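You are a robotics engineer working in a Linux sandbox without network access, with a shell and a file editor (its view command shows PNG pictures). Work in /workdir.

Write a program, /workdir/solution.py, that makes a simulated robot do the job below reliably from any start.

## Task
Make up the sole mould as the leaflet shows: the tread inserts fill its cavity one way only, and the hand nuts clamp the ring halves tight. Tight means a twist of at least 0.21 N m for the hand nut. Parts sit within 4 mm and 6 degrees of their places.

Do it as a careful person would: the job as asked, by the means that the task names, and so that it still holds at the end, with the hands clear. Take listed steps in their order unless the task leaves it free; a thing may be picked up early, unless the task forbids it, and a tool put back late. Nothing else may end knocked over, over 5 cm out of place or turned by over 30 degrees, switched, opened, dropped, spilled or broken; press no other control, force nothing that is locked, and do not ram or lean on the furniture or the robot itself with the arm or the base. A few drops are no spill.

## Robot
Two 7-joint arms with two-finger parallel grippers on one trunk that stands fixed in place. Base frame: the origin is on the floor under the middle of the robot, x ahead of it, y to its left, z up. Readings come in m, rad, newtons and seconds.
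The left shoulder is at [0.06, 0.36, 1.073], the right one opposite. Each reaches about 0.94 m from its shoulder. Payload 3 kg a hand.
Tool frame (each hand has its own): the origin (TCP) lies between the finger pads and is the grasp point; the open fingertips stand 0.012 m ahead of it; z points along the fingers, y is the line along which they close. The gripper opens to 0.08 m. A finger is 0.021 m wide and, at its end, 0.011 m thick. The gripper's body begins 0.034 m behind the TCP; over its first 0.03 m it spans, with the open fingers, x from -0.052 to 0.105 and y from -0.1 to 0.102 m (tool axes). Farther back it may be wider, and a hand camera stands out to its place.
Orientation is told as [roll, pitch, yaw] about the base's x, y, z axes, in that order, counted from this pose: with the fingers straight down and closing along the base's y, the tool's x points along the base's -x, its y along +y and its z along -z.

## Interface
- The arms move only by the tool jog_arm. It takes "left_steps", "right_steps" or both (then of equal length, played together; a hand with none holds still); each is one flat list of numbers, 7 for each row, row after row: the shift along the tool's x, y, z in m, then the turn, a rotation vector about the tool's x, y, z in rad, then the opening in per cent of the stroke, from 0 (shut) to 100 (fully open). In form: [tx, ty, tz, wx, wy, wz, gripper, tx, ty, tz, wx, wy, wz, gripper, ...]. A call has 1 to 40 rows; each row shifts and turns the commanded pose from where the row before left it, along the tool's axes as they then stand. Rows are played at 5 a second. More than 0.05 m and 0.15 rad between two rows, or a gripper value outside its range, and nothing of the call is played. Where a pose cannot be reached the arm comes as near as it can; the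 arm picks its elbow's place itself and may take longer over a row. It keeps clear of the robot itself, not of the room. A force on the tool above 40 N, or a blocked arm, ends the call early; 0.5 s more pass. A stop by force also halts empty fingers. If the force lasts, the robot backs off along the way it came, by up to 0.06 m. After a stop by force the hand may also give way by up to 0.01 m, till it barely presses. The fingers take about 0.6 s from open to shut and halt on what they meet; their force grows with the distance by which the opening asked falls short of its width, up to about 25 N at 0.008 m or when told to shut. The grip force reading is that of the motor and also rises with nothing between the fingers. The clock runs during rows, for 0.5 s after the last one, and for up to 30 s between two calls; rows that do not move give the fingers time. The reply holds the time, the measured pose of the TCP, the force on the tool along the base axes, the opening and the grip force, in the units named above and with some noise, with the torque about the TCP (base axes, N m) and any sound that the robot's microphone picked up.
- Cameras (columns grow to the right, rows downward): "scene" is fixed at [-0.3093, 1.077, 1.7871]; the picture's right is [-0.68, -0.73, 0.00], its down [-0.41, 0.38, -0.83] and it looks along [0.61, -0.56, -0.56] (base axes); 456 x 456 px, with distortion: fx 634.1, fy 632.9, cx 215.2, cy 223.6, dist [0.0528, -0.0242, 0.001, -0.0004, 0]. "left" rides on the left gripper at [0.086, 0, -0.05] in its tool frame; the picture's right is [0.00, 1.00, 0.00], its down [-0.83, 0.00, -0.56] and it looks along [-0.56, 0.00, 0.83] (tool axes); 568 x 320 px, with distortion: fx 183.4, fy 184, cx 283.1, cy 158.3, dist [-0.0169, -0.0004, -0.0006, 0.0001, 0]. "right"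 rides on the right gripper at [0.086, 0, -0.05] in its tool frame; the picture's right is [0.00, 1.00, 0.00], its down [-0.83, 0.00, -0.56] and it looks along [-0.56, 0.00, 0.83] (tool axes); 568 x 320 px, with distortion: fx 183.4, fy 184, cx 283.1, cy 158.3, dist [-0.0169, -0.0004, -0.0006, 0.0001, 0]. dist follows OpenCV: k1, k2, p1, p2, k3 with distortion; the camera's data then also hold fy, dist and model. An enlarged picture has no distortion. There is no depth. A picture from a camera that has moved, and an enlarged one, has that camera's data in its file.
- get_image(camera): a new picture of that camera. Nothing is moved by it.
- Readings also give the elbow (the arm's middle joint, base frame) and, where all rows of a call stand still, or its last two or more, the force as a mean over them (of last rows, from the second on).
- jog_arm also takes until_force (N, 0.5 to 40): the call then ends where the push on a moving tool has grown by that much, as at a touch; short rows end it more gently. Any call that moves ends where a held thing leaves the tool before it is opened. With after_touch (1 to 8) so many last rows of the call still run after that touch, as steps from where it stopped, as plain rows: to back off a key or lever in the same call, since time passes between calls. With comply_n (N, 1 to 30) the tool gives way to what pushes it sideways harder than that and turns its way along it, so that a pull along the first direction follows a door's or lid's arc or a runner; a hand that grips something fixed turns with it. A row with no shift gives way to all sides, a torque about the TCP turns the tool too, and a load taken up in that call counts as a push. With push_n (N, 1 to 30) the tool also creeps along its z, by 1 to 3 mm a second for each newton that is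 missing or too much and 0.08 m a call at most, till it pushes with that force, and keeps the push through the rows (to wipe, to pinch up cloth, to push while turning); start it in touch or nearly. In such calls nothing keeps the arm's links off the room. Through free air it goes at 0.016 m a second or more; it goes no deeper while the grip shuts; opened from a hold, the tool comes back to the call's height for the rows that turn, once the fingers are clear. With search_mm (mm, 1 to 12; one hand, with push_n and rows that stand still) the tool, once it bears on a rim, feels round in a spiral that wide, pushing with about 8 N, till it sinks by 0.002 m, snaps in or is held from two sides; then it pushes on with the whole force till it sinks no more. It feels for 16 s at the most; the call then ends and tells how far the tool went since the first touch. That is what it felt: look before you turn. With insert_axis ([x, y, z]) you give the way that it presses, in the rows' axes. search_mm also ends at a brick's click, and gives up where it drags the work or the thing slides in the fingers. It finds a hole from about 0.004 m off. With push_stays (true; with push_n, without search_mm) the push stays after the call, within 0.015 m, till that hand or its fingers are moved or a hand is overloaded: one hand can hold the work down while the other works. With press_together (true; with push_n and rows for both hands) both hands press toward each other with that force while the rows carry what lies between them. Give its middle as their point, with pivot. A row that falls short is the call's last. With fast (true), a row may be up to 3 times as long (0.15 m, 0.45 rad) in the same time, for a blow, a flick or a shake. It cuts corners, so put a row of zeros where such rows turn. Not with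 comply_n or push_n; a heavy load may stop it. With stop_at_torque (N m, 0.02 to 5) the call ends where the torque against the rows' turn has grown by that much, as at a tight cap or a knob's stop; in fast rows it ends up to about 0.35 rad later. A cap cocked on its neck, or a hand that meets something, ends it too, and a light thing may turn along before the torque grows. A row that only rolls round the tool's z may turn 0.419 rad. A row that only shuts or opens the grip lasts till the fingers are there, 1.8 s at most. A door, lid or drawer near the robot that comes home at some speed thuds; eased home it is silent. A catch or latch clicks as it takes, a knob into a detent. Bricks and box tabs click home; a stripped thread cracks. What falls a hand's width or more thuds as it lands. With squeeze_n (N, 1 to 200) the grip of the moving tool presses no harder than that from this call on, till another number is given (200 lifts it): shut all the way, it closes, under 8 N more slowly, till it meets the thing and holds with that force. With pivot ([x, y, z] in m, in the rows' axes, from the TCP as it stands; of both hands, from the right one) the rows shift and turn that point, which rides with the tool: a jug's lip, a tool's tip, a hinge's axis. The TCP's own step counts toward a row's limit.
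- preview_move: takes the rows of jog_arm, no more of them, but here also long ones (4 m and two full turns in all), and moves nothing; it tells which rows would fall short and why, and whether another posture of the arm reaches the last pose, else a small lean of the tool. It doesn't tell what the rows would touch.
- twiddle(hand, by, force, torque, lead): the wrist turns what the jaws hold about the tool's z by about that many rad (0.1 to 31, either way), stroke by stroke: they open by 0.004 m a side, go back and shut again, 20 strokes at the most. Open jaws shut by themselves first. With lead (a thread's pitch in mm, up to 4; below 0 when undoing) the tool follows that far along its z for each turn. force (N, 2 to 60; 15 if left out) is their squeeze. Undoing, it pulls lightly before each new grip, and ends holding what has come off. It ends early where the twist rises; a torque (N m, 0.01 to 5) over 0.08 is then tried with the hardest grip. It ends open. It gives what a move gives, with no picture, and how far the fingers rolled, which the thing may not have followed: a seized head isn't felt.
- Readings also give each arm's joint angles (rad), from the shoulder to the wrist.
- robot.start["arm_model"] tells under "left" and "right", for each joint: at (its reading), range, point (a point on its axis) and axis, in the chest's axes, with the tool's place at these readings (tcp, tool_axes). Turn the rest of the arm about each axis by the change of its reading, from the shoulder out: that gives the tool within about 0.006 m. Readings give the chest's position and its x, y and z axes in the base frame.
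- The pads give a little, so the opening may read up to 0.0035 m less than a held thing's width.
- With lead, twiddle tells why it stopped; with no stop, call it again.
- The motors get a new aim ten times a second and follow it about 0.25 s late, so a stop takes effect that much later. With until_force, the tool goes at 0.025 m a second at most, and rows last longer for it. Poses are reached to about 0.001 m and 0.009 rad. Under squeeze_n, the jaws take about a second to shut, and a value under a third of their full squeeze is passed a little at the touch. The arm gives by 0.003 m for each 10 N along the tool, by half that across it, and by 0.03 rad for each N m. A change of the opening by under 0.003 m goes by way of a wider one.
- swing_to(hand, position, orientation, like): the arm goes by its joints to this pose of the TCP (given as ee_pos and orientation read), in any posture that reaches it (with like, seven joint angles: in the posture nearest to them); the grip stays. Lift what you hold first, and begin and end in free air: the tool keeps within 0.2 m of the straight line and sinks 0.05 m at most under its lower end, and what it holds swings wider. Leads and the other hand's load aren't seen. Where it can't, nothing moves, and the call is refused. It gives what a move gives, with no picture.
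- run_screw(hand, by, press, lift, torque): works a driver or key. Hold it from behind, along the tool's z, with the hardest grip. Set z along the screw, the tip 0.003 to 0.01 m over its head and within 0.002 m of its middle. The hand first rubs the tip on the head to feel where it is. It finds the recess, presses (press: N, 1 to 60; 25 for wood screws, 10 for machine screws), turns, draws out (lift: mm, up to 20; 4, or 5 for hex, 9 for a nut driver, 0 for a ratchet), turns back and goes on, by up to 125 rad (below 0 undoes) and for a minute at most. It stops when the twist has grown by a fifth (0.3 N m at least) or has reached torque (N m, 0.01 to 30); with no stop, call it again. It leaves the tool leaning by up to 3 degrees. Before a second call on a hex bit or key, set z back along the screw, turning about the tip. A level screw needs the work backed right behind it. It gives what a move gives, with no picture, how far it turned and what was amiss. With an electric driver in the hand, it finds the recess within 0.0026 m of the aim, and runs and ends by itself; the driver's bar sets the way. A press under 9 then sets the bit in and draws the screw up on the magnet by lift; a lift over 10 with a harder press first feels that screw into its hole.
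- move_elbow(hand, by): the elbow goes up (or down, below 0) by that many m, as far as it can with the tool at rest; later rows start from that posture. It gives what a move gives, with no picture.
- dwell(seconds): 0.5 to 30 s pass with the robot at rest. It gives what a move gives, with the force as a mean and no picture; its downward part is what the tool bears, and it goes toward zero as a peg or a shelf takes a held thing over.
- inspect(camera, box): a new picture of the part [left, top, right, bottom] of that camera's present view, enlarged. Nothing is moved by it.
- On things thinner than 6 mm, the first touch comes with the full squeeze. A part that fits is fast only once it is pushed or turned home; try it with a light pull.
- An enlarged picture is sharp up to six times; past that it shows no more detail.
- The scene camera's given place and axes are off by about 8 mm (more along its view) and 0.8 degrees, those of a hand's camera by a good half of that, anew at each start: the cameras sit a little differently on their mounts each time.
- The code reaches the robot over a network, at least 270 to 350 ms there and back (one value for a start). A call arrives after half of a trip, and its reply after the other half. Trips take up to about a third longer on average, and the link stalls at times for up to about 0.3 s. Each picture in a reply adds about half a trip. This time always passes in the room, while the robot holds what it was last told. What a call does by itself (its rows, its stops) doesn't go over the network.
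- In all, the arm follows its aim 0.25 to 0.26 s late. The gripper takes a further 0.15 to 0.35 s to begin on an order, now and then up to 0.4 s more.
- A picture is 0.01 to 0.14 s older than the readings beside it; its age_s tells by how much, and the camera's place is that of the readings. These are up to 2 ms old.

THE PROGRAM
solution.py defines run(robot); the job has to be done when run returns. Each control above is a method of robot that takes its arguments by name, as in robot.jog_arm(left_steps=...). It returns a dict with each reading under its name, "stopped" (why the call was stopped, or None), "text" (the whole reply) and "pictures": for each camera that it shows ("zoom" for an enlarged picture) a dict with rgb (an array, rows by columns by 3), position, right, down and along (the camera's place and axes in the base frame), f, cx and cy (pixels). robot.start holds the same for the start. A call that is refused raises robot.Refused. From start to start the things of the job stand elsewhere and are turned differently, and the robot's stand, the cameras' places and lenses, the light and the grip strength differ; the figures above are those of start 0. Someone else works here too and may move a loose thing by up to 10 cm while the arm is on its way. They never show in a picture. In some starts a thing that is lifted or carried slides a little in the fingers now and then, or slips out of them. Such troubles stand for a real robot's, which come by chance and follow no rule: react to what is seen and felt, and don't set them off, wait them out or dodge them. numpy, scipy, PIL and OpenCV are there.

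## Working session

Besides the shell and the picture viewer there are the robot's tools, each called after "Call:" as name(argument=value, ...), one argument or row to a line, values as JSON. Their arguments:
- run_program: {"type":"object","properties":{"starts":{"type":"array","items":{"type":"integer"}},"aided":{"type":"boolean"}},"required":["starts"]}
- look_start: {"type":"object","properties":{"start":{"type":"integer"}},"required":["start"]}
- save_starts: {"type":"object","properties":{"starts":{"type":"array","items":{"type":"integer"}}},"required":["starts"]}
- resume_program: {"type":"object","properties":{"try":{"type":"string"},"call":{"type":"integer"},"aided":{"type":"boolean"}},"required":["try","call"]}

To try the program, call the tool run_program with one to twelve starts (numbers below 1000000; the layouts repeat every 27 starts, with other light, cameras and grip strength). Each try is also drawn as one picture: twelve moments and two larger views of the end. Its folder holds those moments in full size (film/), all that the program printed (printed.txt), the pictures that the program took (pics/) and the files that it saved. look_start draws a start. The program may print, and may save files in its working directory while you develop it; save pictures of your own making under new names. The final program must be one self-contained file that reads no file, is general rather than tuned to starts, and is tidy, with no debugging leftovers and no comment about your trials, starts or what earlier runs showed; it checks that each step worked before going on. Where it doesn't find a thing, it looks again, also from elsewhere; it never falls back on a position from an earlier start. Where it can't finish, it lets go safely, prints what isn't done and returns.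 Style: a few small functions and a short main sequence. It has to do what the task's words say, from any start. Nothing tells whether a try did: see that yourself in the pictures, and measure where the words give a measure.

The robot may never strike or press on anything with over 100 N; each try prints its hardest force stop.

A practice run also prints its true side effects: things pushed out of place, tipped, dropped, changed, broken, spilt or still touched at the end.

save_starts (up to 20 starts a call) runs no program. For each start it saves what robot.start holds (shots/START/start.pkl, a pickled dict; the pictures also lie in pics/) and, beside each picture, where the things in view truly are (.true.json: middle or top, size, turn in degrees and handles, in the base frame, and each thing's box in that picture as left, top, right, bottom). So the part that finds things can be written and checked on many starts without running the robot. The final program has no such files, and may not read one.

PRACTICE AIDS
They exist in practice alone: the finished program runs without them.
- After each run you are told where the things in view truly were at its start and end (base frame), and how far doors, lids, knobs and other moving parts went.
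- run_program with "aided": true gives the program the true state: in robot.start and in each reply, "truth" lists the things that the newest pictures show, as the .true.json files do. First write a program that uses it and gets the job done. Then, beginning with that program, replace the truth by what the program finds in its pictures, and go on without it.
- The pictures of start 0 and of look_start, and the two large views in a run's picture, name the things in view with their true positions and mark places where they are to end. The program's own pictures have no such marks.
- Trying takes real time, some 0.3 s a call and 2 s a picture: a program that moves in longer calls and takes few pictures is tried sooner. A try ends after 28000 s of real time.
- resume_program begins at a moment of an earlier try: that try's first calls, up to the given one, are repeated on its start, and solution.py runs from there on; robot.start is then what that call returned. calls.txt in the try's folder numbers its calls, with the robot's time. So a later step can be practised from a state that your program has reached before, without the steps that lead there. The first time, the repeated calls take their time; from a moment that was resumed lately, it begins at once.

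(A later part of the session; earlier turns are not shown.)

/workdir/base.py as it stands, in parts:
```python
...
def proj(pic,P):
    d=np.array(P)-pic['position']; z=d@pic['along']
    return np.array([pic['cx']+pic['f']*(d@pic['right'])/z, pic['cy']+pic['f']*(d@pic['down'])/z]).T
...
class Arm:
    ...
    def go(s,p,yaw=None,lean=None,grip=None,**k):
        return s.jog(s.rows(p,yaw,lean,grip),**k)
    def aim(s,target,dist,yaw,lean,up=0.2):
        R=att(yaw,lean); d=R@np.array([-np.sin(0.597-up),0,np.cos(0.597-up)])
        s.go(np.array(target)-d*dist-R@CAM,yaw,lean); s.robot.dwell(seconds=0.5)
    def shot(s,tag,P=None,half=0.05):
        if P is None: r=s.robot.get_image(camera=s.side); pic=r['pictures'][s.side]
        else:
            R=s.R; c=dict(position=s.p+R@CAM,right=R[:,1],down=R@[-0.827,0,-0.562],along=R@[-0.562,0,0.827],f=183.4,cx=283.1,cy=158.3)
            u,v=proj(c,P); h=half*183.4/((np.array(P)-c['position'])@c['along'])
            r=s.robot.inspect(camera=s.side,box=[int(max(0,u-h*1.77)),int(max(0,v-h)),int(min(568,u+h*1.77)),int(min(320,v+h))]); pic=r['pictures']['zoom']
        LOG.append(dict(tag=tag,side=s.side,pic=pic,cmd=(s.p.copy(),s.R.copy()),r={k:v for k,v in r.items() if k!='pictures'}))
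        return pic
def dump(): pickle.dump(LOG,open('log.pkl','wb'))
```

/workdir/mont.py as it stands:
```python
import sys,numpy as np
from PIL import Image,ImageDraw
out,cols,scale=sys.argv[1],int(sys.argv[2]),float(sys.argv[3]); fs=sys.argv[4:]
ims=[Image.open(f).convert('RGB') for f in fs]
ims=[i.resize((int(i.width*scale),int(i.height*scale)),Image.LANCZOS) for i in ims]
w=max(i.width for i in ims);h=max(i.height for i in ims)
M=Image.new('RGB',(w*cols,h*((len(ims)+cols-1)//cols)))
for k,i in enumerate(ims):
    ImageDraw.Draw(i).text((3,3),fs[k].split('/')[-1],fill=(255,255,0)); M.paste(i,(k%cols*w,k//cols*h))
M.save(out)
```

Call:
run_program(
  starts=[1],
)

```text
start 1: the program ran to its end; ended at 50 s after 49 calls; force stops 0; side effects: none; picture: runs/006_start1/film.png
truly, at the start (base frame, m): heel tip insert middle [0.722, 0.331, 0.75], turned 72.0 degrees; heel insert middle [0.843, 0.251, 0.75], turned -58.0 degrees; waist insert middle [0.634, 0.417, 0.75], turned -77.0 degrees; size plug middle [0.645, -0.32, 0.767], turned -83.0 degrees; ball insert middle [0.931, 0.32, 0.75], turned 28.0 degrees; ball insert middle [0.648, 0.25, 0.75], turned -35.0 degrees; tread insert middle [0.739, 0.42, 0.75], turned -116.0 degrees; tread insert middle [0.833, 0.336, 0.75], turned 157.0 degrees; toe insert middle [0.61, 0.324, 0.75], turned -126.0 degrees; toe insert middle [0.755, 0.238, 0.75], turned -88.0 degrees; guide pillar middle [0.698, -0.249, 0.763], turned -90.0 degrees; guide pillar middle [0.698, -0.293, 0.763], turned -90.0 degrees; guide pillar middle [0.698, -0.337, 0.763], turned -90.0 degrees; guide pillar middle [0.698, -0.381, 0.763], turned -90.0 degrees; ring half middle [0.892, 0.049, 0.755], turned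 -76.0 degrees; ring half middle [0.912, -0.276, 0.755], turned -80.0 degrees
truly, at the end (base frame, m): heel tip insert middle [0.722, 0.331, 0.75], turned 72.0 degrees; heel insert middle [0.843, 0.251, 0.75], turned -58.0 degrees; waist insert middle [0.634, 0.417, 0.75], turned -77.0 degrees; size plug middle [0.645, -0.32, 0.767], turned -83.0 degrees; ball insert middle [0.931, 0.32, 0.75], turned 28.0 degrees; ball insert middle [0.648, 0.25, 0.75], turned -35.0 degrees; tread insert middle [0.739, 0.42, 0.75], turned -116.0 degrees; tread insert middle [0.833, 0.336, 0.75], turned 157.0 degrees; toe insert middle [0.61, 0.324, 0.75], turned -126.0 degrees; toe insert middle [0.755, 0.238, 0.75], turned -88.0 degrees; guide pillar middle [0.698, -0.249, 0.763], turned -90.0 degrees; guide pillar middle [0.698, -0.293, 0.763], turned -90.0 degrees; guide pillar middle [0.698, -0.337, 0.763], turned -90.0 degrees; guide pillar middle [0.698, -0.381, 0.763], turned -90.0 degrees; ring half middle [0.892, 0.049, 0.755], turned -76.0 degrees; ring half middle [0.912, -0.276, 0.755], turned -80.0 degrees
[0.5362 0.3012 1.1547] [ 0.5627  0.0021 -0.8266] [-0.0017  1.      0.0014] None 0.026
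[0.5362 0.3012 1.1547] [ 0.5627  0.0021 -0.8266] [-0.0017  1.      0.0014] None 0.031
[0.5362 0.3012 1.1547] [ 0.5627  0.0021 -0.8266] [-0.0017  1.      0.0014] None 0.013
!! left hand out of reach, approached as far as the arm can: row 9 (row 9: the arm is stretched; short by 0.022 m and 0.017 rad)
0 (-0.35, 0) [0.7309 0.0495 0.968 ] [-0.0015 -0.0021  0.001 ] [-0.7309 -0.0495 -0.968 ] [-0.0021 -0.0028  0.0006]
    [-0.0015 -0.0021  0.001 ]
    [-0.0015 -0.0021  0.001 ]
0 (0, 0) [0.6893 0.     0.9506] [-0.0001 -0.0031 -0.0002] [-0.6893  0.     -0.9506] [-0.0009 -0.003   0.0005]
    [-0.0001 -0.0031 -0.0002]
    [-0.0001 -0.0031 -0.0002]
0.9 (0, 0) [ 0.6934 -0.0084  0.9506] [-0.0017 -0.002   0.0003] [-0.6934  0.0084 -0.9506] [-0.0005 -0.0003  0.0001]
    [-0.0018 -0.002   0.0003]
    [-0.0018 -0.002   0.0003]
1.57 (0, -0.2) [0.7    0.0254 0.9491] [-0.0016 -0.0022 -0.0019] [-0.7    -0.0254 -0.9491] [ 0.0033 -0.0031 -0.0025]
    [-0.0016 -0.0022 -0.0019]
    [-0.0016 -0.0023 -0.0019]
-0.9 (0, 0) [0.6934 0.0084 0.9506] [-0.0001 -0.0018  0.0002] [-0.6934 -0.0084 -0.9506] [-0.0026 -0.0005  0.0002]
    [-0.0001 -0.0018  0.0002]
    [-0.0001 -0.0018  0.0002]
-1.57 (0, 0.3) [ 0.7    -0.0432  0.9456] [-0.0009 -0.0019  0.0011] [-0.7     0.0432 -0.9456] [-0.002  -0.0022 -0.0011]
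    [-0.0008 -0.0019  0.0011]
    [-0.0008 -0.0019  0.0011]
-2.4 (0.2, 0) [0.6718 0.0072 0.9485] [-0.0016 -0.0024  0.0004] [-0.6718 -0.0072 -0.9485] [ 0.0019  0.0005 -0.0045]
    [-0.0016 -0.0024  0.0004]
    [-0.0016 -0.0024  0.0004]
-3.14 (0.4, 0) [0.6395 0.     0.9405] [-0.0028 -0.0021  0.0009] [-0.6395 -0.     -0.9405] [ 0.0003  0.0024 -0.0054]
    [-0.0028 -0.0021  0.001 ]
    [-0.0028 -0.0021  0.001 ]
-3.14 (0.1, 0) [0.6926 0.     0.9507] [-0.0025 -0.003  -0.0001] [-0.6926 -0.     -0.9507] [-0.0025  0.0018 -0.0033]
    [-0.0025 -0.003  -0.0002]
    [-0.0025 -0.003  -0.0002]
```

```bash
cd /workdir; ls runs/006_start1; python3 mont.py pics/b.png 3 1 $(ls runs/006_start1/pics/*.png | grep -v 000_ | tail -27 | sed -n '4,9p;10,12p;22,24p')
```

```text
calls.txt
film
film.png
log.pkl
pics
printed.txt
solution.py
```

View /workdir/pics/b.png

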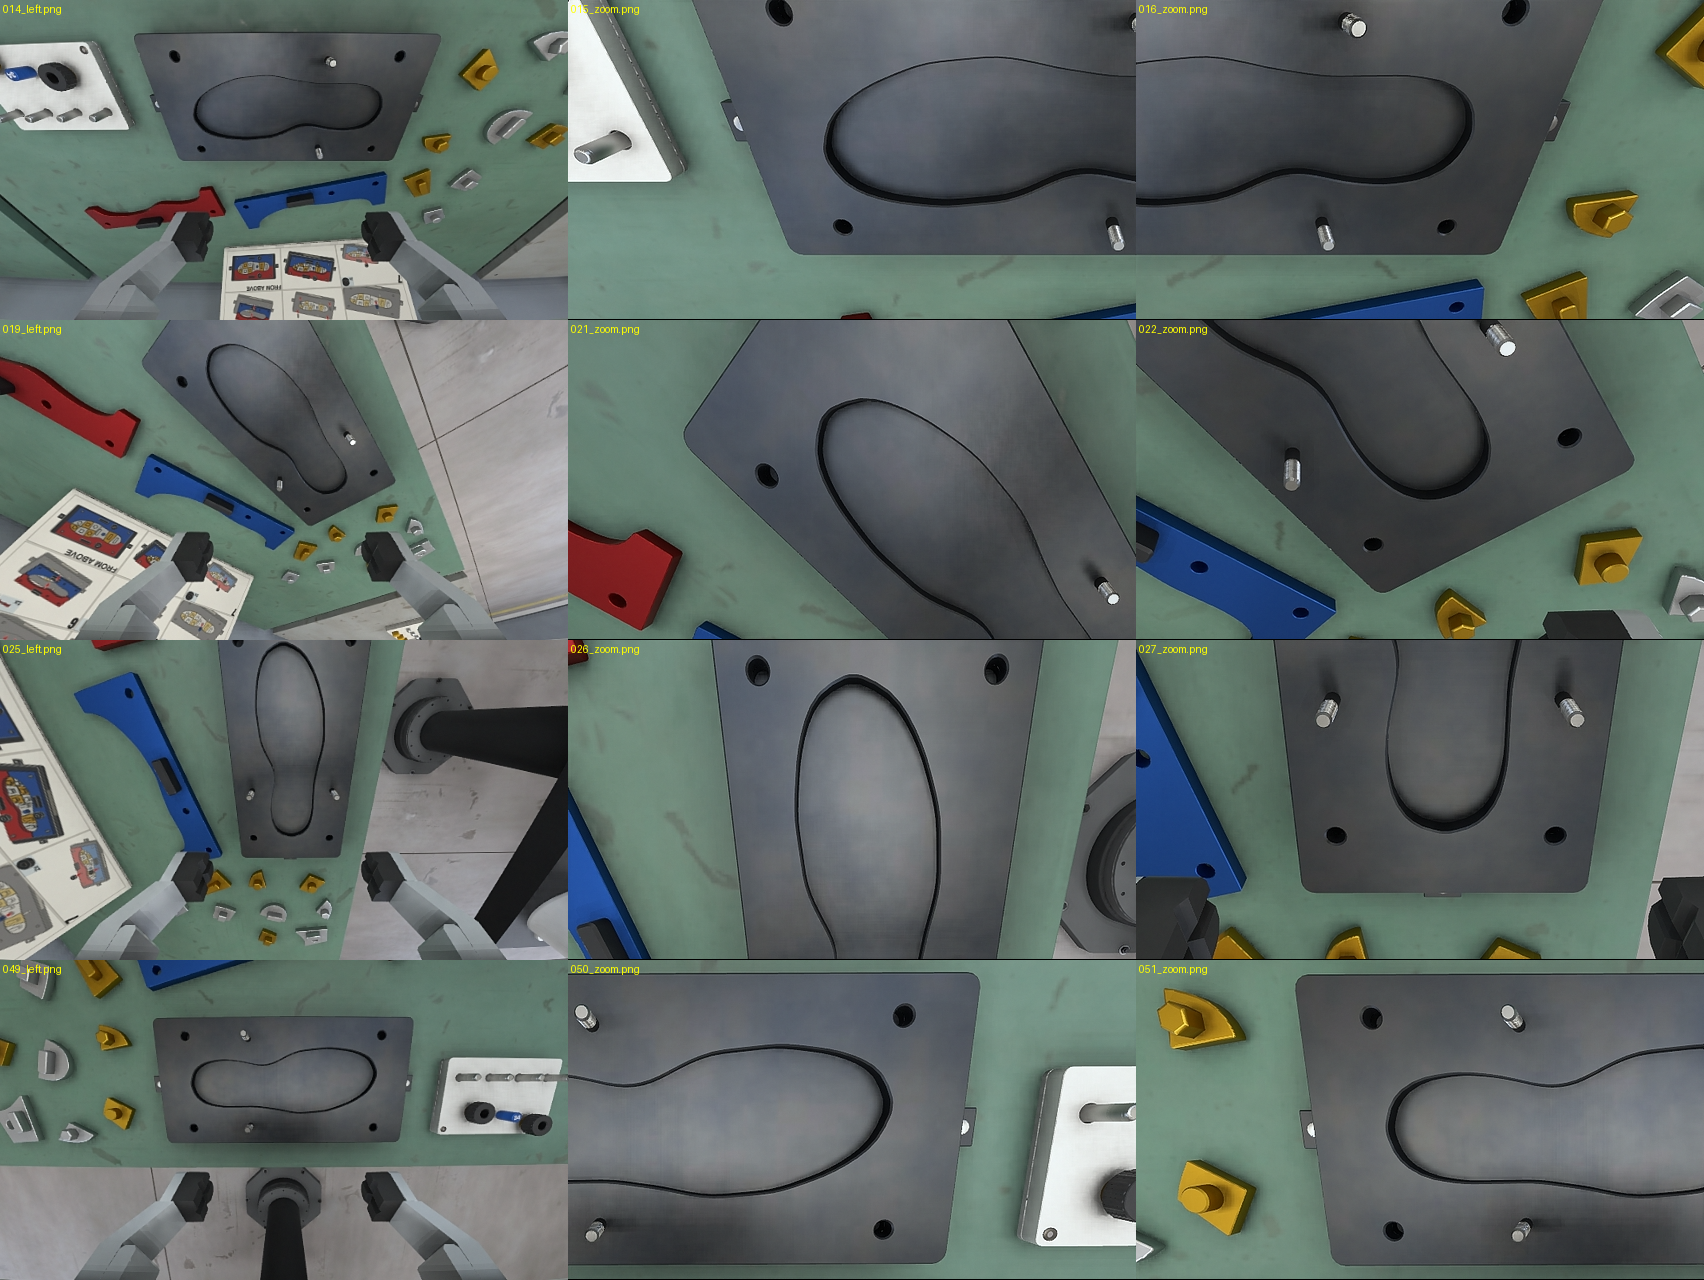

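```bash
cd /workdir; cat base.py > solution.py; cat >> solution.py <<'E'
def run(robot):
    L,R=Arm(robot,'left'),Arm(robot,'right')
    T={'%s%d'%(t['name'],i):np.array(t['centre']) for i,t in enumerate(robot.start['truth'])}
    ins={k:v for k,v in T.items() if 'insert' in k}
    print(T)
    R.go([0.55,-0.4,1.05])
    # left: inserts
    for pos,yaw,lean in [((0.64,0.33,0.89),0,(0,0)),((0.72,0.24,0.89),1.57,(0,0)),((0.72,0.42,0.89),-1.57,(0,0)),((0.66,0.33,0.87),-3.14,(0.3,0)),((0.82,0.29,0.87),-3.14,(0.55,0))]:
        L.go(pos,yaw,lean); robot.dwell(seconds=0.5); p=L.shot('ins')
        for k,v in ins.items():
            u=proj(p,v)
            if 25<u[0]<543 and 20<u[1]<205 and (v-p['position'])@p['along']>0: L.shot(k,v,0.036)
    L.go((0.80,0.13,0.88),-3.14,(0.5,0)); robot.dwell(seconds=0.5); L.shot('blue')
    for dy in (-0.1,0,0.1): L.shot('bluez',np.array([0.892-dy*0.24,0.049+dy,0.755]),0.055)
    L.go((0.78,0.13,0.90),0,(0.1,0)); robot.dwell(seconds=0.5); L.shot('blue')
    for dy in (-0.1,0,0.1): L.shot('bluez',np.array([0.892-dy*0.24,0.049+dy,0.755]),0.055)
    L.go((0.55,0.5,1.05),0,(0,0))
    M=np.array([0.70,0.0,0.77])
    for yaw,lean in [(0,(0,0)),(-1.2,(0,0.1)),(1.57,(0,-0.1)),(3.14,(0.4,0))]:
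        R.aim(M,0.25,yaw,lean); R.shot('mould')
        for dy in (-0.1,0.1): p=R.shot('mouldz',M+[0,dy,0],0.09)
    for pos,lean in [((0.83,-0.27,0.88),(0.55,0)),((0.72,-0.27,0.88),(0.55,0))]:
        R.go(pos,3.14,lean); robot.dwell(seconds=0.5); R.shot('red')
        for dy in (-0.1,0,0.1): R.shot('redz',np.array([0.912-dy*0.17,-0.276+dy,0.755]),0.055)
    for pos,yaw,lean in [((0.62,-0.315,0.87),3.14,(0.55,0)),((0.68,-0.3,0.85),1.57,(0,0)),((0.68,-0.315,0.85),0,(0,0))]:
        R.go(pos,yaw,lean); robot.dwell(seconds=0.5); R.shot('tray')
        for P in [(0.698,-0.27,0.76),(0.698,-0.36,0.76),(0.645,-0.275,0.76),(0.645,-0.35,0.76)]: R.shot('trayz',np.array(P),0.03)
    R.go((0.78,-0.27,0.88),0,(0.1,0)); robot.dwell(seconds=0.5); R.shot('red')
    for dy in (-0.1,0,0.1): R.shot('redz',np.array([0.912-dy*0.17,-0.276+dy,0.755]),0.055)
    dump()
E
```

```text
(no output)
```

Call:
run_program(
  starts=[1],
  aided=true,
)

```text
start 1: the program ran to its end; ended at 116 s after 116 calls; force stops 0; side effects: none; picture: runs/007_start1/film.png
truly, at the start (base frame, m): heel tip insert middle [0.722, 0.331, 0.75], turned 72.0 degrees; heel insert middle [0.843, 0.251, 0.75], turned -58.0 degrees; waist insert middle [0.634, 0.417, 0.75], turned -77.0 degrees; size plug middle [0.645, -0.32, 0.767], turned -83.0 degrees; ball insert middle [0.931, 0.32, 0.75], turned 28.0 degrees; ball insert middle [0.648, 0.25, 0.75], turned -35.0 degrees; tread insert middle [0.739, 0.42, 0.75], turned -116.0 degrees; tread insert middle [0.833, 0.336, 0.75], turned 157.0 degrees; toe insert middle [0.61, 0.324, 0.75], turned -126.0 degrees; toe insert middle [0.755, 0.238, 0.75], turned -88.0 degrees; guide pillar middle [0.698, -0.249, 0.763], turned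 -90.0 degrees; guide pillar middle [0.698, -0.293, 0.763], turned -90.0 degrees; guide pillar middle [0.698, -0.337, 0.763], turned -90.0 degrees; guide pillar middle [0.698, -0.381, 0.763], turned -90.0 degrees; ring half middle [0.892, 0.049, 0.755], turned -76.0 degrees; ring half middle [0.912, -0.276, 0.755], turned -80.0 degrees
truly, at the end (base frame, m): heel tip insert middle [0.722, 0.331, 0.75], turned 72.0 degrees; heel insert middle [0.843, 0.251, 0.75], turned -58.0 degrees; waist insert middle [0.634, 0.417, 0.75], turned -77.0 degrees; size plug middle [0.645, -0.32, 0.767], turned -83.0 degrees; ball insert middle [0.931, 0.32, 0.75], turned 28.0 degrees; ball insert middle [0.648, 0.25, 0.75], turned -35.0 degrees; tread insert middle [0.739, 0.42, 0.75], turned -116.0 degrees; tread insert middle [0.833, 0.336, 0.75], turned 157.0 degrees; toe insert middle [0.61, 0.324, 0.75], turned -126.0 degrees; toe insert middle [0.755, 0.238, 0.75], turned -88.0 degrees; guide pillar middle [0.698, -0.249, 0.763], turned -90.0 degrees; guide pillar middle [0.698, -0.293, 0.763], turned -90.0 degrees; guide pillar middle [0.698, -0.337, 0.763], turned -90.0 degrees; guide pillar middle [0.698, -0.381, 0.763], turned -90.0 degrees; ring half middle [0.892, 0.049, 0.755], turned -76.0 degrees; ring half middle [0.912, -0.276, 0.755], turned -80.0 degrees
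{'heel tip insert0': array([0.722, 0.331, 0.75 ]), 'heel insert1': array([0.843, 0.251, 0.75 ]), 'waist insert2': array([0.634, 0.417, 0.75 ]), 'size plug3': array([ 0.645, -0.32 ,  0.767]), 'ball insert4': array([0.931, 0.32 , 0.75 ]), 'ball insert5': array([0.648, 0.25 , 0.75 ]), 'tread insert6': array([0.739, 0.42 , 0.75 ]), 'tread insert7': array([0.833, 0.336, 0.75 ]), 'toe insert8': array([0.61 , 0.324, 0.75 ]), 'toe insert9': array([0.755, 0.238, 0.75 ]), 'guide pillar10': array([ 0.698, -0.249,  0.763]), 'guide pillar11': array([ 0.698, -0.293,  0.763]), 'guide pillar12': array([ 0.698, -0.337,  0.763]), 'guide pillar13': array([ 0.698, -0.381,  0.763]), 'ring half14': array([0.892, 0.049, 0.755]), 'ring half15': array([ 0.912, -0.276,  0.755])}
```

```bash
cd /workdir; python3 -c "
import pickle
for i,l in enumerate(pickle.load(open('runs/007_start1/log.pkl','rb'))): print(i,l['tag'],end='; ')"
```

```text
0 ins; 1 heel tip insert0; 2 waist insert2; 3 ball insert5; 4 tread insert6; 5 toe insert8; 6 toe insert9; 7 ins; 8 heel tip insert0; 9 heel insert1; 10 ball insert4; 11 ball insert5; 12 tread insert7; 13 toe insert8; 14 toe insert9; 15 ins; 16 heel tip insert0; 17 waist insert2; 18 ball insert4; 19 tread insert6; 20 tread insert7; 21 toe insert8; 22 ins; 23 heel tip insert0; 24 waist insert2; 25 ball insert5; 26 tread insert6; 27 toe insert8; 28 toe insert9; 29 ins; 30 heel insert1; 31 ball insert4; 32 tread insert7; 33 blue; 34 bluez; 35 bluez; 36 bluez; 37 blue; 38 bluez; 39 bluez; 40 bluez; 41 mould; 42 mouldz; 43 mouldz; 44 mould; 45 mouldz; 46 mouldz; 47 mould; 48 mouldz; 49 mouldz; 50 mould; 51 mouldz; 52 mouldz; 53 red; 54 redz; 55 redz; 56 redz; 57 red; 58 redz; 59 redz; 60 redz; 61 tray; 62 trayz; 63 trayz; 64 trayz; 65 trayz; 66 tray; 67 trayz; 68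 trayz; 69 trayz; 70 trayz; 71 tray; 72 trayz; 73 trayz; 74 trayz; 75 trayz; 76 red; 77 redz; 78 redz; 79 redz; 
```

```bash
cd /workdir; cat > dev.py <<'E'
import pickle,numpy as np,cv2
from PIL import Image,ImageDraw
def load(run): return pickle.load(open(f'runs/{run}/log.pkl','rb'))
def mont(ims,cols,out='pics/b.png',scale=1,labels=None):
    ims=[Image.fromarray(np.ascontiguousarray(i)).convert('RGB') for i in ims]
    if scale!=1: ims=[i.resize((int(i.width*scale),int(i.height*scale)),Image.LANCZOS) for i in ims]
    w=max(i.width for i in ims);h=max(i.height for i in ims)
    M=Image.new('RGB',(w*cols,h*((len(ims)+cols-1)//cols)))
    for k,i in enumerate(ims):
        if labels is not None: ImageDraw.Draw(i).text((3,3),str(labels[k]),fill=(255,255,0))
        M.paste(i,(k%cols*w,k//cols*h))
    M.save(out)
E
python3 -c "
from dev import *
L=load('007_start1')
ids=[1,2,3,4,5,6,23,24,25,26,27,28,30,31,32,9,10,12]
mont([L[i]['pic']['rgb'][:,124:444] for i in ids],6,labels=ids,scale=0.85)
ids=[34,35,38,58,62,64,65,72,74]
mont([L[i]['pic']['rgb'] for i in ids],3,'pics/a.png',labels=ids)
"
```

```text
(no output)
```

View /workdir/pics/b.png

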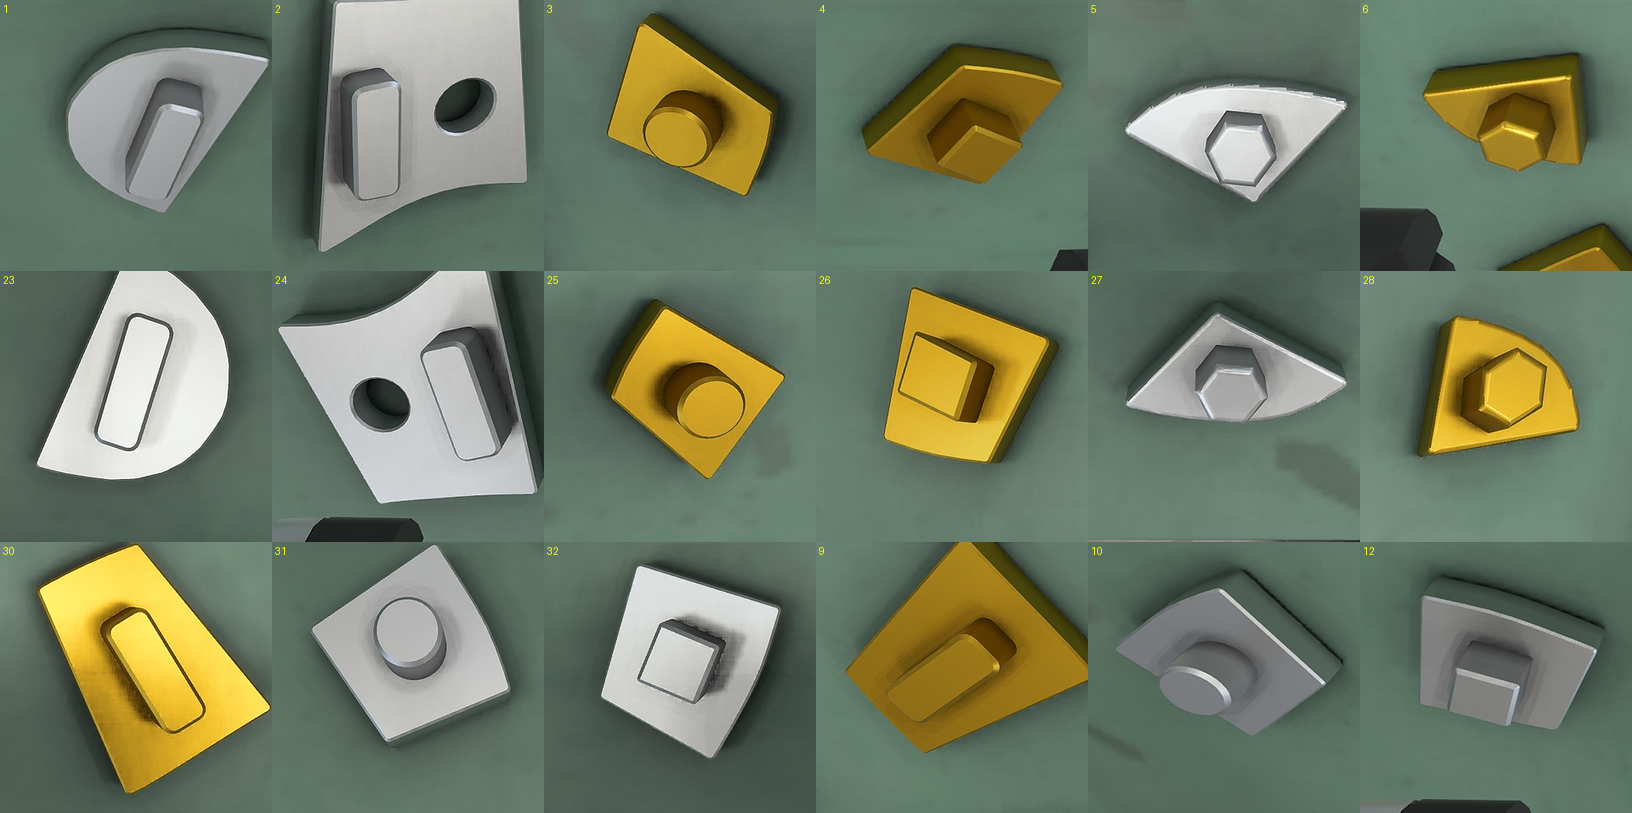

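View /workdir/pics/a.png

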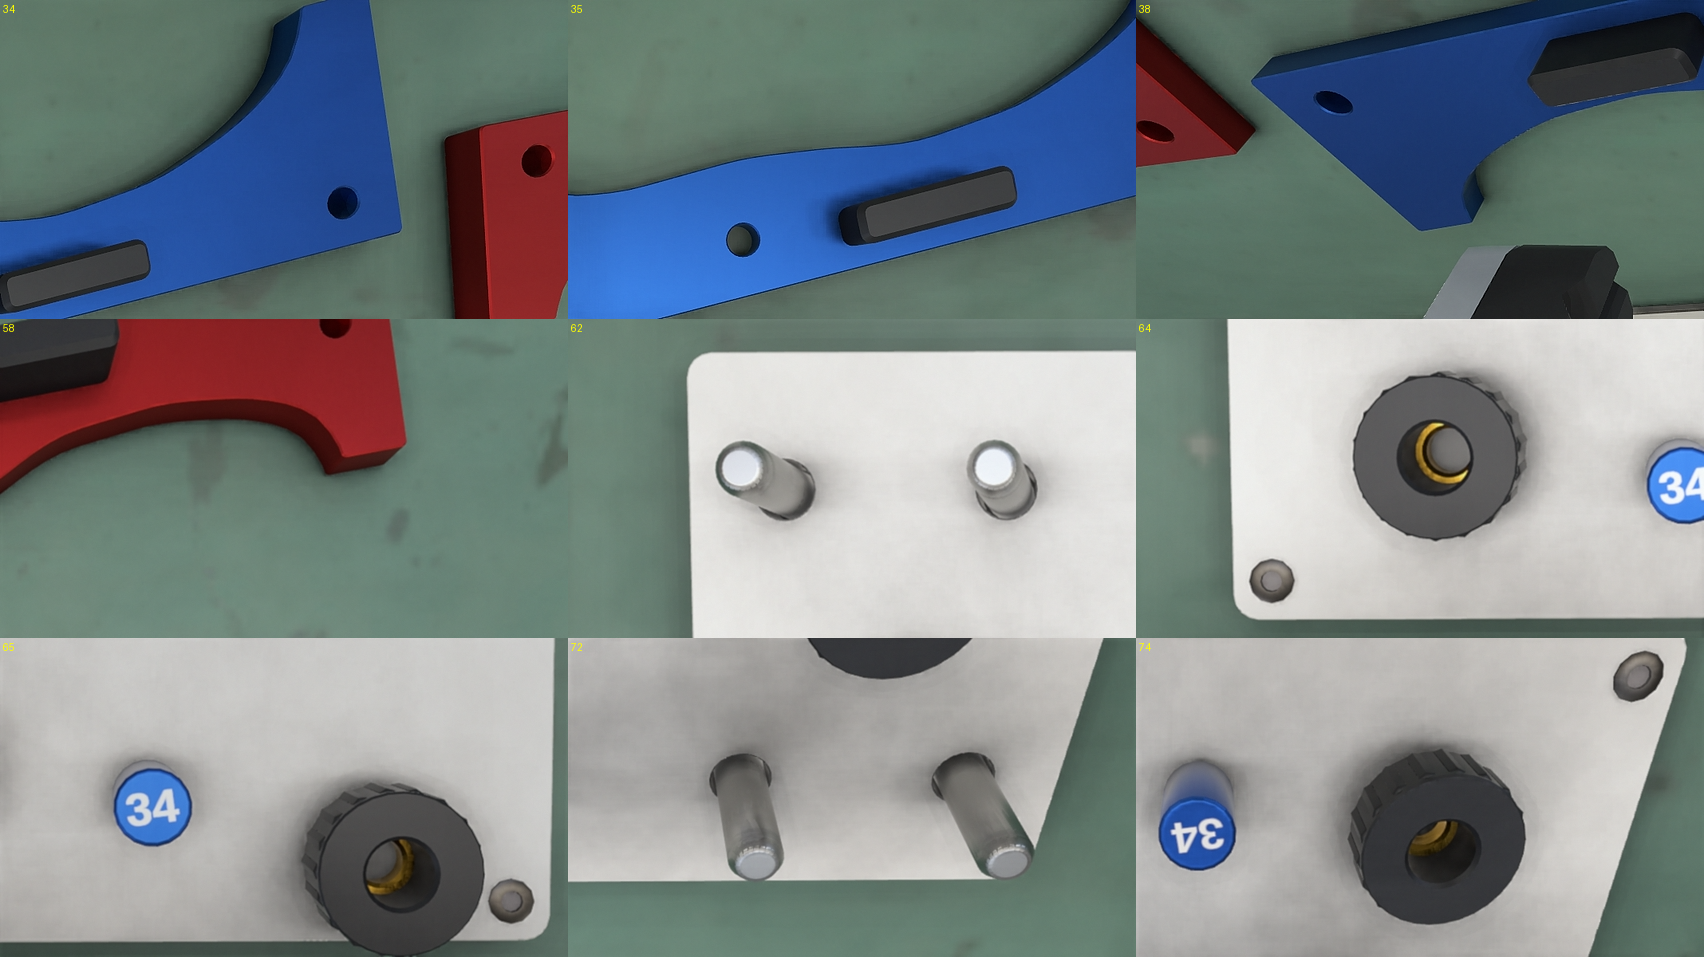

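```bash
cd /workdir; cat > geo.py <<'E'
import numpy as np,cv2
from scipy.spatial.transform import Rotation as Rot
from scipy.optimize import least_squares
from scipy.ndimage import map_coordinates
from dev import *
np.set_printoptions(precision=4,suppress=True,linewidth=170)
class V:
    def __init__(s,l):
        p=l['pic']; s.side=l['side']; s.tag=l['tag']; s.rgb=p['rgb']; s.p0=np.array(p['position'],float)
        R=np.array([p['right'],p['down'],p['along']],float).T; u,_,v=np.linalg.svd(R); s.R0=u@v
        s.f=np.array([p['f'],p.get('fy',p['f'])]); s.c=np.array([p['cx'],p['cy']]); s.dist=np.array(p.get('dist',[0]*5),float)
        s.cal=np.zeros(6); s.l=l
    def pose(s,cal=None):
        cal=s.cal if cal is None else cal
        return s.p0+s.R0@cal[:3], s.R0@Rot.from_rotvec(cal[3:6]).as_matrix()
    def proj(s,P,cal=None):
        p,R=s.pose(cal); q=(np.asarray(P)-p)@R; x=q[...,0]/q[...,2]; y=q[...,1]/q[...,2]
        k1,k2,p1,p2,k3=s.dist; r2=x*x+y*y; g=1+k1*r2+k2*r2*r2
        return np.stack([x*g+2*p1*x*y+p2*(r2+2*x*x),y*g+p1*(r2+2*y*y)+2*p2*x*y],-1)*s.f+s.c
    def back(s,uv,z):
        p,R=s.pose(); K=np.array([[s.f[0],0,s.c[0]],[0,s.f[1],s.c[1]],[0,0,1]])
        n=cv2.undistortPoints(np.array(uv,float).reshape(-1,1,2),K,s.dist)[:,0]
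        d=np.c_[n,np.ones(len(n))]@R.T; return p+d*((z-p[2])/d[:,2])[:,None]
    def rect(s,o,yaw,z,size,res):
        xs=np.arange(-size[0]/2,size[0]/2,res); ys=np.arange(size[1]/2,-size[1]/2,-res)
        X,Y=np.meshgrid(xs,ys); c,n=np.cos(yaw),np.sin(yaw)
        P=np.stack([o[0]+c*X-n*Y,o[1]+n*X+c*Y,X*0+z],-1); uv=s.proj(P).astype(np.float32)
        return cv2.remap(s.rgb,uv[...,0],uv[...,1],cv2.INTER_CUBIC)
def hits(v,P,T,reach,pol=0,img=None,cal=None):
    """P pts, T tangents (ccw seen from above -> outward normal); pol>0: brighter outward"""
    N=np.c_[T[:,1],-T[:,0],T[:,0]*0]
    u=v.proj(P,cal); t=v.proj(P+T*1e-4,cal)-u; o=v.proj(P+N*1e-4,cal)-u
    n=np.c_[t[:,1],-t[:,0]]; n/=np.linalg.norm(n,axis=1)[:,None]; n*=np.sign((n*o).sum(1))[:,None]
    s=np.arange(-reach,reach+.01,.25); q=u[:,None]+n[:,None]*s[None,:,None]
    h,w=v.rgb.shape[:2]; ok=((q>2).all(2)&(q[...,0]<w-3)&(q[...,1]<h-3)).all(1)
    img=cv2.GaussianBlur(v.rgb.astype(np.float32),(0,0),0.7) if img is None else img
    pr=cv2.remap(img,q[...,0].astype(np.float32),q[...,1].astype(np.float32),cv2.INTER_CUBIC)
    if pr.ndim==2: pr=pr[...,None]
    g=pr[:,4:]-pr[:,:-4]; g=np.linalg.norm(g,axis=2) if pol==0 else pol*g.sum(2)/np.sqrt(g.shape[2])
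    k=g.argmax(1); ok&=(k>0)&(k<g.shape[1]-1); k=np.clip(k,1,g.shape[1]-2); i=np.arange(len(k))
    a,b,c=g[i,k-1],g[i,k],g[i,k+1]; d=s[k+2]+0.25*0.5*(a-c)/np.minimum(a-2*b+c,-1e-6)
    return u+n*d[:,None],n,np.where(ok,b,0)
def circle(c,r,z,n=24):
    a=np.arange(n)*2*np.pi/n; return np.c_[c[0]+r*np.cos(a),c[1]+r*np.sin(a),a*0+z],np.c_[-np.sin(a),np.cos(a),a*0]
def views():
    return [V(l) for l in load('006_start1')+load('007_start1')]
E
python3 -c "
from geo import *
W=[v for v in views() if v.tag=='mouldz']
mont([v.rect((0.7,0),-np.pi/2,0.77,(0.4,0.22),0.0007) for v in W[:12]],3)
"
```

```text
(no output)
```

View /workdir/pics/b.png

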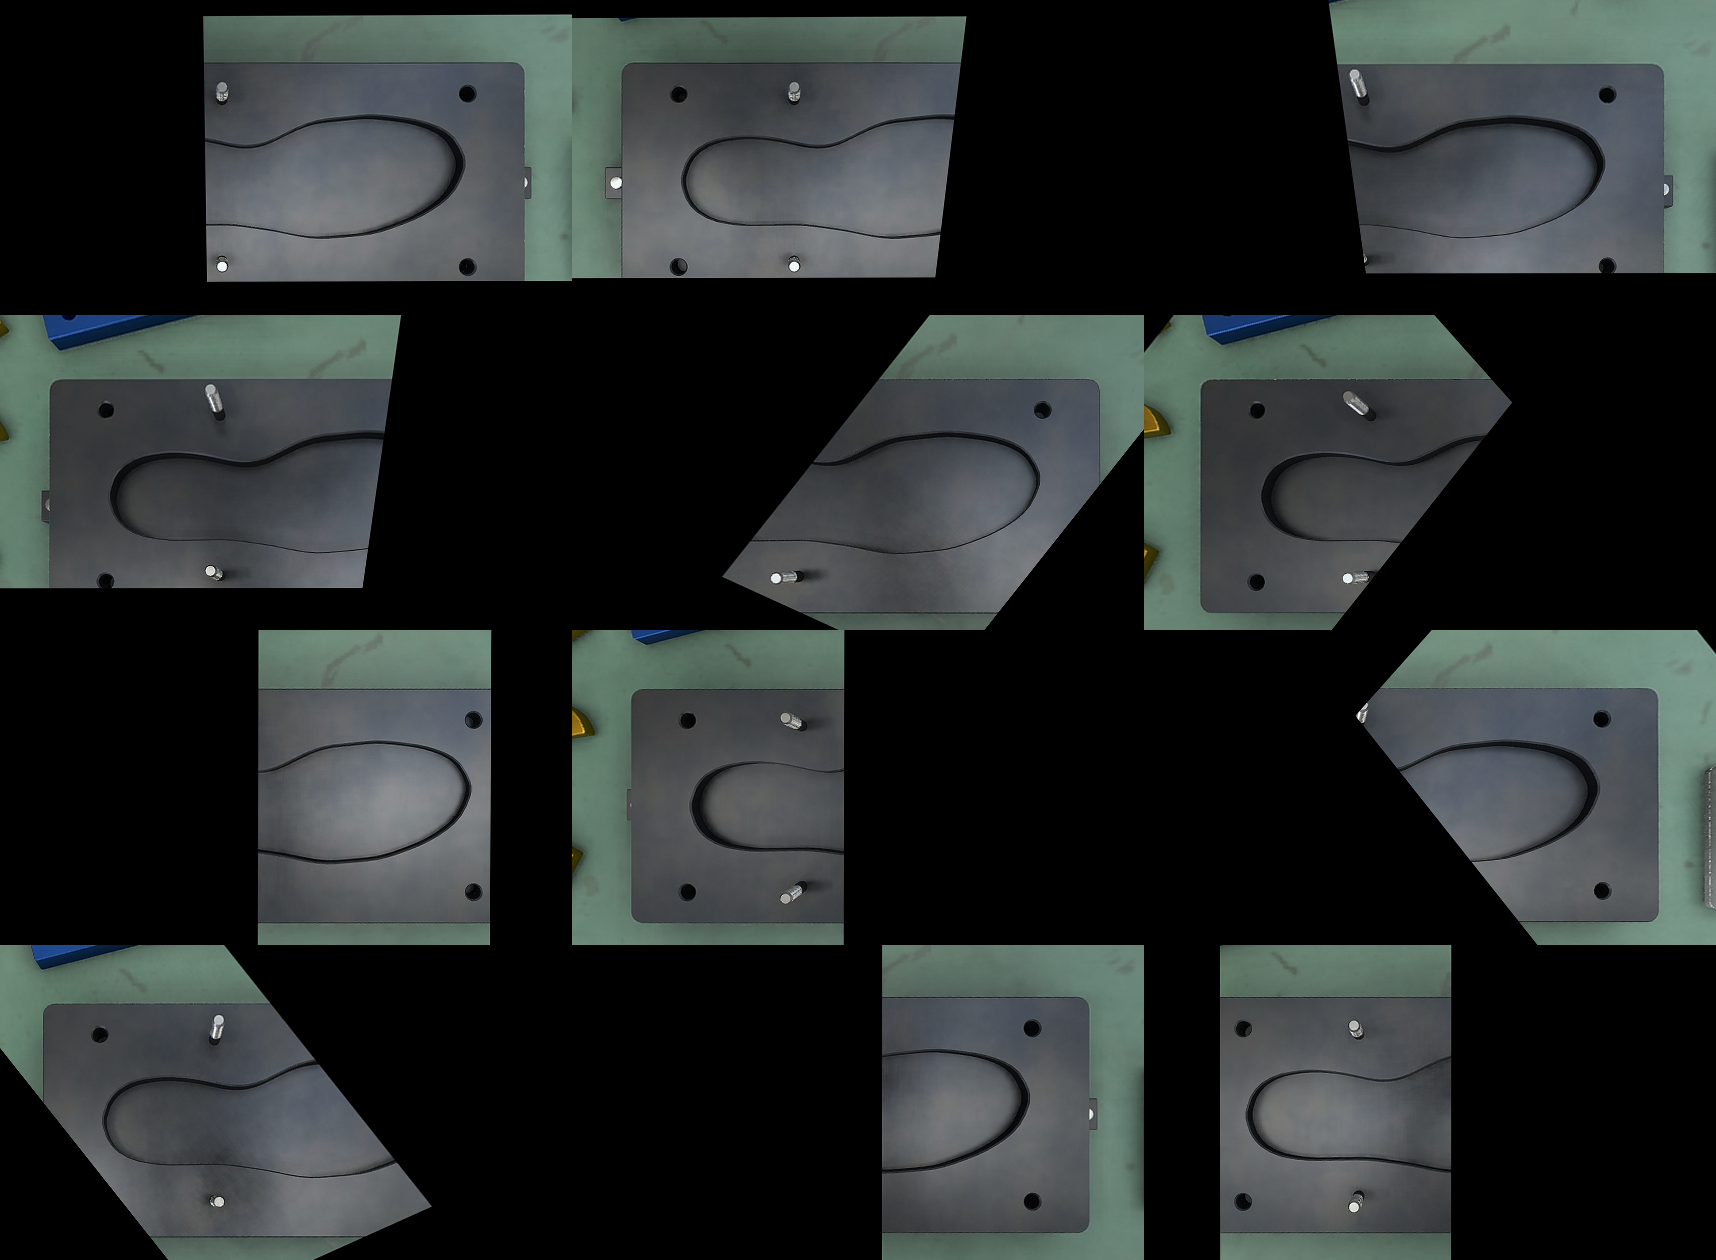

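```bash
cd /workdir; cat > ba.py <<'E'
from geo import *
A=views(); W=[v for v in A if v.tag in('mouldz','mould')]
H0=np.array([[0.685+a,b] for a in(-0.06,0.06) for b in(-0.125,0.125)])
obs=[]
for v in W:
    g=cv2.GaussianBlur(v.rgb.astype(np.float32).mean(2),(0,0),0.7)
    for j,h in enumerate(H0):
        best=None
        for dx in np.arange(-.008,.0081,.001):
          for dy in np.arange(-.008,.0081,.001):
            a=v.proj(circle(h+[dx,dy],0.0042,0.77,12)[0]); b=v.proj(circle(h+[dx,dy],0.0075,0.77,12)[0])
            if b.min()<3 or b[:,0].max()>564 or b[:,1].max()>316: continue
            s=map_coordinates(g,b.T[::-1],order=1).mean()-map_coordinates(g,a.T[::-1],order=1).mean()
            if best is None or s>best[0]: best=(s,h+[dx,dy])
        if best is None or best[0]<30: continue
        P,T=circle(best[1],0.006,0.77); sc=np.linalg.norm(v.proj(P[0])-v.proj(P[12]))/12
        u,n,w=hits(v,P,T,max(1.5,sc*1.5),1,g)
        if (w>0).sum()>20: obs.append((v,j,u[w>0],n[w>0],np.where(w>0)[0]))
print(len(obs))
def res(x,sep=False):
    out=[]
    for v,j,u,n,i in obs:
        cal=x[:6] if v.side=='left' else x[6:12]
        P,T=circle(x[12+2*j:14+2*j],x[21] if v.tag=='mouldz' else x[22],x[20])
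        r=((v.proj(P[i],cal)+(x[23:25] if v.tag=='mould' else x[25:27])-u)*n).sum(1)
        out.append(r)
    return out if sep else np.concatenate(out)
x=np.r_[np.zeros(12),H0.ravel(),0.77,0.006,0.006,0,0,0,0]
s=least_squares(res,x,loss='soft_l1',f_scale=0.2,x_scale=np.r_[np.ones(23)*1e-3,1,1,1,1]); x=s.x
print(x[:6]*1e3,x[6:12]*1e3,x[12:20].reshape(4,2)*1e3,x[20:23]*1e3,x[23:],np.std(s.fun),np.median(abs(s.fun)))
for (v,j,u,n,i),r in zip(obs,res(x,True)):
    d=np.linalg.lstsq(np.c_[n,np.ones(len(n))],r,rcond=None)[0]; print(v.side[0],v.tag[-1],j,d.round(2),end=' | ')
np.save('cal1.npy',x[:12])
E
python3 ba.py
```

```text
47
[-5.7543  1.421   8.2852 -5.1158 11.4664 -9.1982] [  2.9588  -1.4032  -1.605   -6.7785 -19.7139 -18.1649] [[ 631.9396 -124.5131]
 [ 628.6823  121.8232]
 [ 750.2297 -123.2532]
 [ 746.197   122.7484]] [768.8162   5.8546   5.4448] [-1.2426 -0.4738 -2.6056  0.0154] 1.0332018745474574 0.47179188317658016
l d 0 [ 0.11 -0.12 -0.13] | l d 1 [ 0.66 -0.15 -0.35] | l d 2 [0.16 0.13 0.03] | l d 3 [-0.05 -0.4   0.1 ] | l z 0 [ 0.28  0.84 -0.13] | l z 3 [-0.12 -0.6   0.52] | l d 0 [ 0.18 -0.27 -0.29] | l d 1 [ 1.12  0.06 -0.07] | l d 2 [-0.1   0.03 -0.04] | l d 1 [-0.47  0.26  0.07] | l d 2 [-0.67  0.5  -0.15] | l z 1 [-1.52  2.18  0.79] | l z 3 [-0.5   0.42  0.99] | l d 1 [-0.22  0.24  0.08] | l d 3 [-0.03  0.29  0.21] | l z 0 [ 0.63 -0.43 -0.33] | l z 2 [-0.99 -1.76 -0.24] | l z 1 [-0.28  1.69  0.35] | l z 3 [0.19 1.75 0.9 ] | l d 0 [-0.31 -0.21  0.06] | l d 2 [-0.31 -0.12  0.21] | l d 3 [0.04 0.05 0.13] | l z 0 [-0.71  0.17  0.22] | l z 2 [-0.48  0.56  0.39] | l z 3 [-0.46  0.78  0.69] | l d 0 [0.28 0.08 0.07] | l d 2 [-0.05 -0.16 -0.02] | l z 0 [ 0.72  0.56 -0.1 ] | l z 2 [ 0.14 -0.48 -0.28] | l z 1 [-0.3   0.36 -0.57] | l d 0 [ 0.11 -0.24  0.14] | l d 0 [-0.05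 -0.89 -0.04] | l d 1 [ 0.31 -0.16  0.01] | l z 0 [-1.15 -1.78 -0.3 ] | l z 2 [-0.05 -1.31  0.23] | l z 1 [ 0.91 -0.14 -0.23] | l z 3 [0.91 0.13 0.66] | r z 0 [-0.39  0.2  -0.36] | r z 1 [-0.82 -1.94  0.94] | r z 0 [ 0.99 -2.15 -0.32] | r z 2 [ 0.86  0.1  -0.6 ] | r z 1 [ 1.98 -0.61  0.95] | r d 0 [-0.7   0.81  0.24] | r d 2 [-0.45  0.47  0.11] | r z 0 [-2.61  2.3   0.  ] | r z 2 [-1.1   1.28  0.16] | r z 1 [ 0.41  0.23 -0.07] | 
```

```bash
cd /workdir; cat >> ba.py <<'E'
print(s.status,s.nfev)
ims=[]
for v,j,u,n,i in obs[:48]:
    c=u.mean(0); im=cv2.getRectSubPix(v.rgb,(40,40),tuple(c.astype(float))); im=cv2.resize(im,(200,200),interpolation=cv2.INTER_CUBIC)
    for q in u: cv2.circle(im,tuple(np.round((q-c+20)*5-0.5).astype(int)),1,(255,0,0),-1)
    ims.append(im)
mont(ims,8)
E
python3 ba.py | tail -1 | tail -c 20
```

```text
 0.23 -0.07] | 2 18
```

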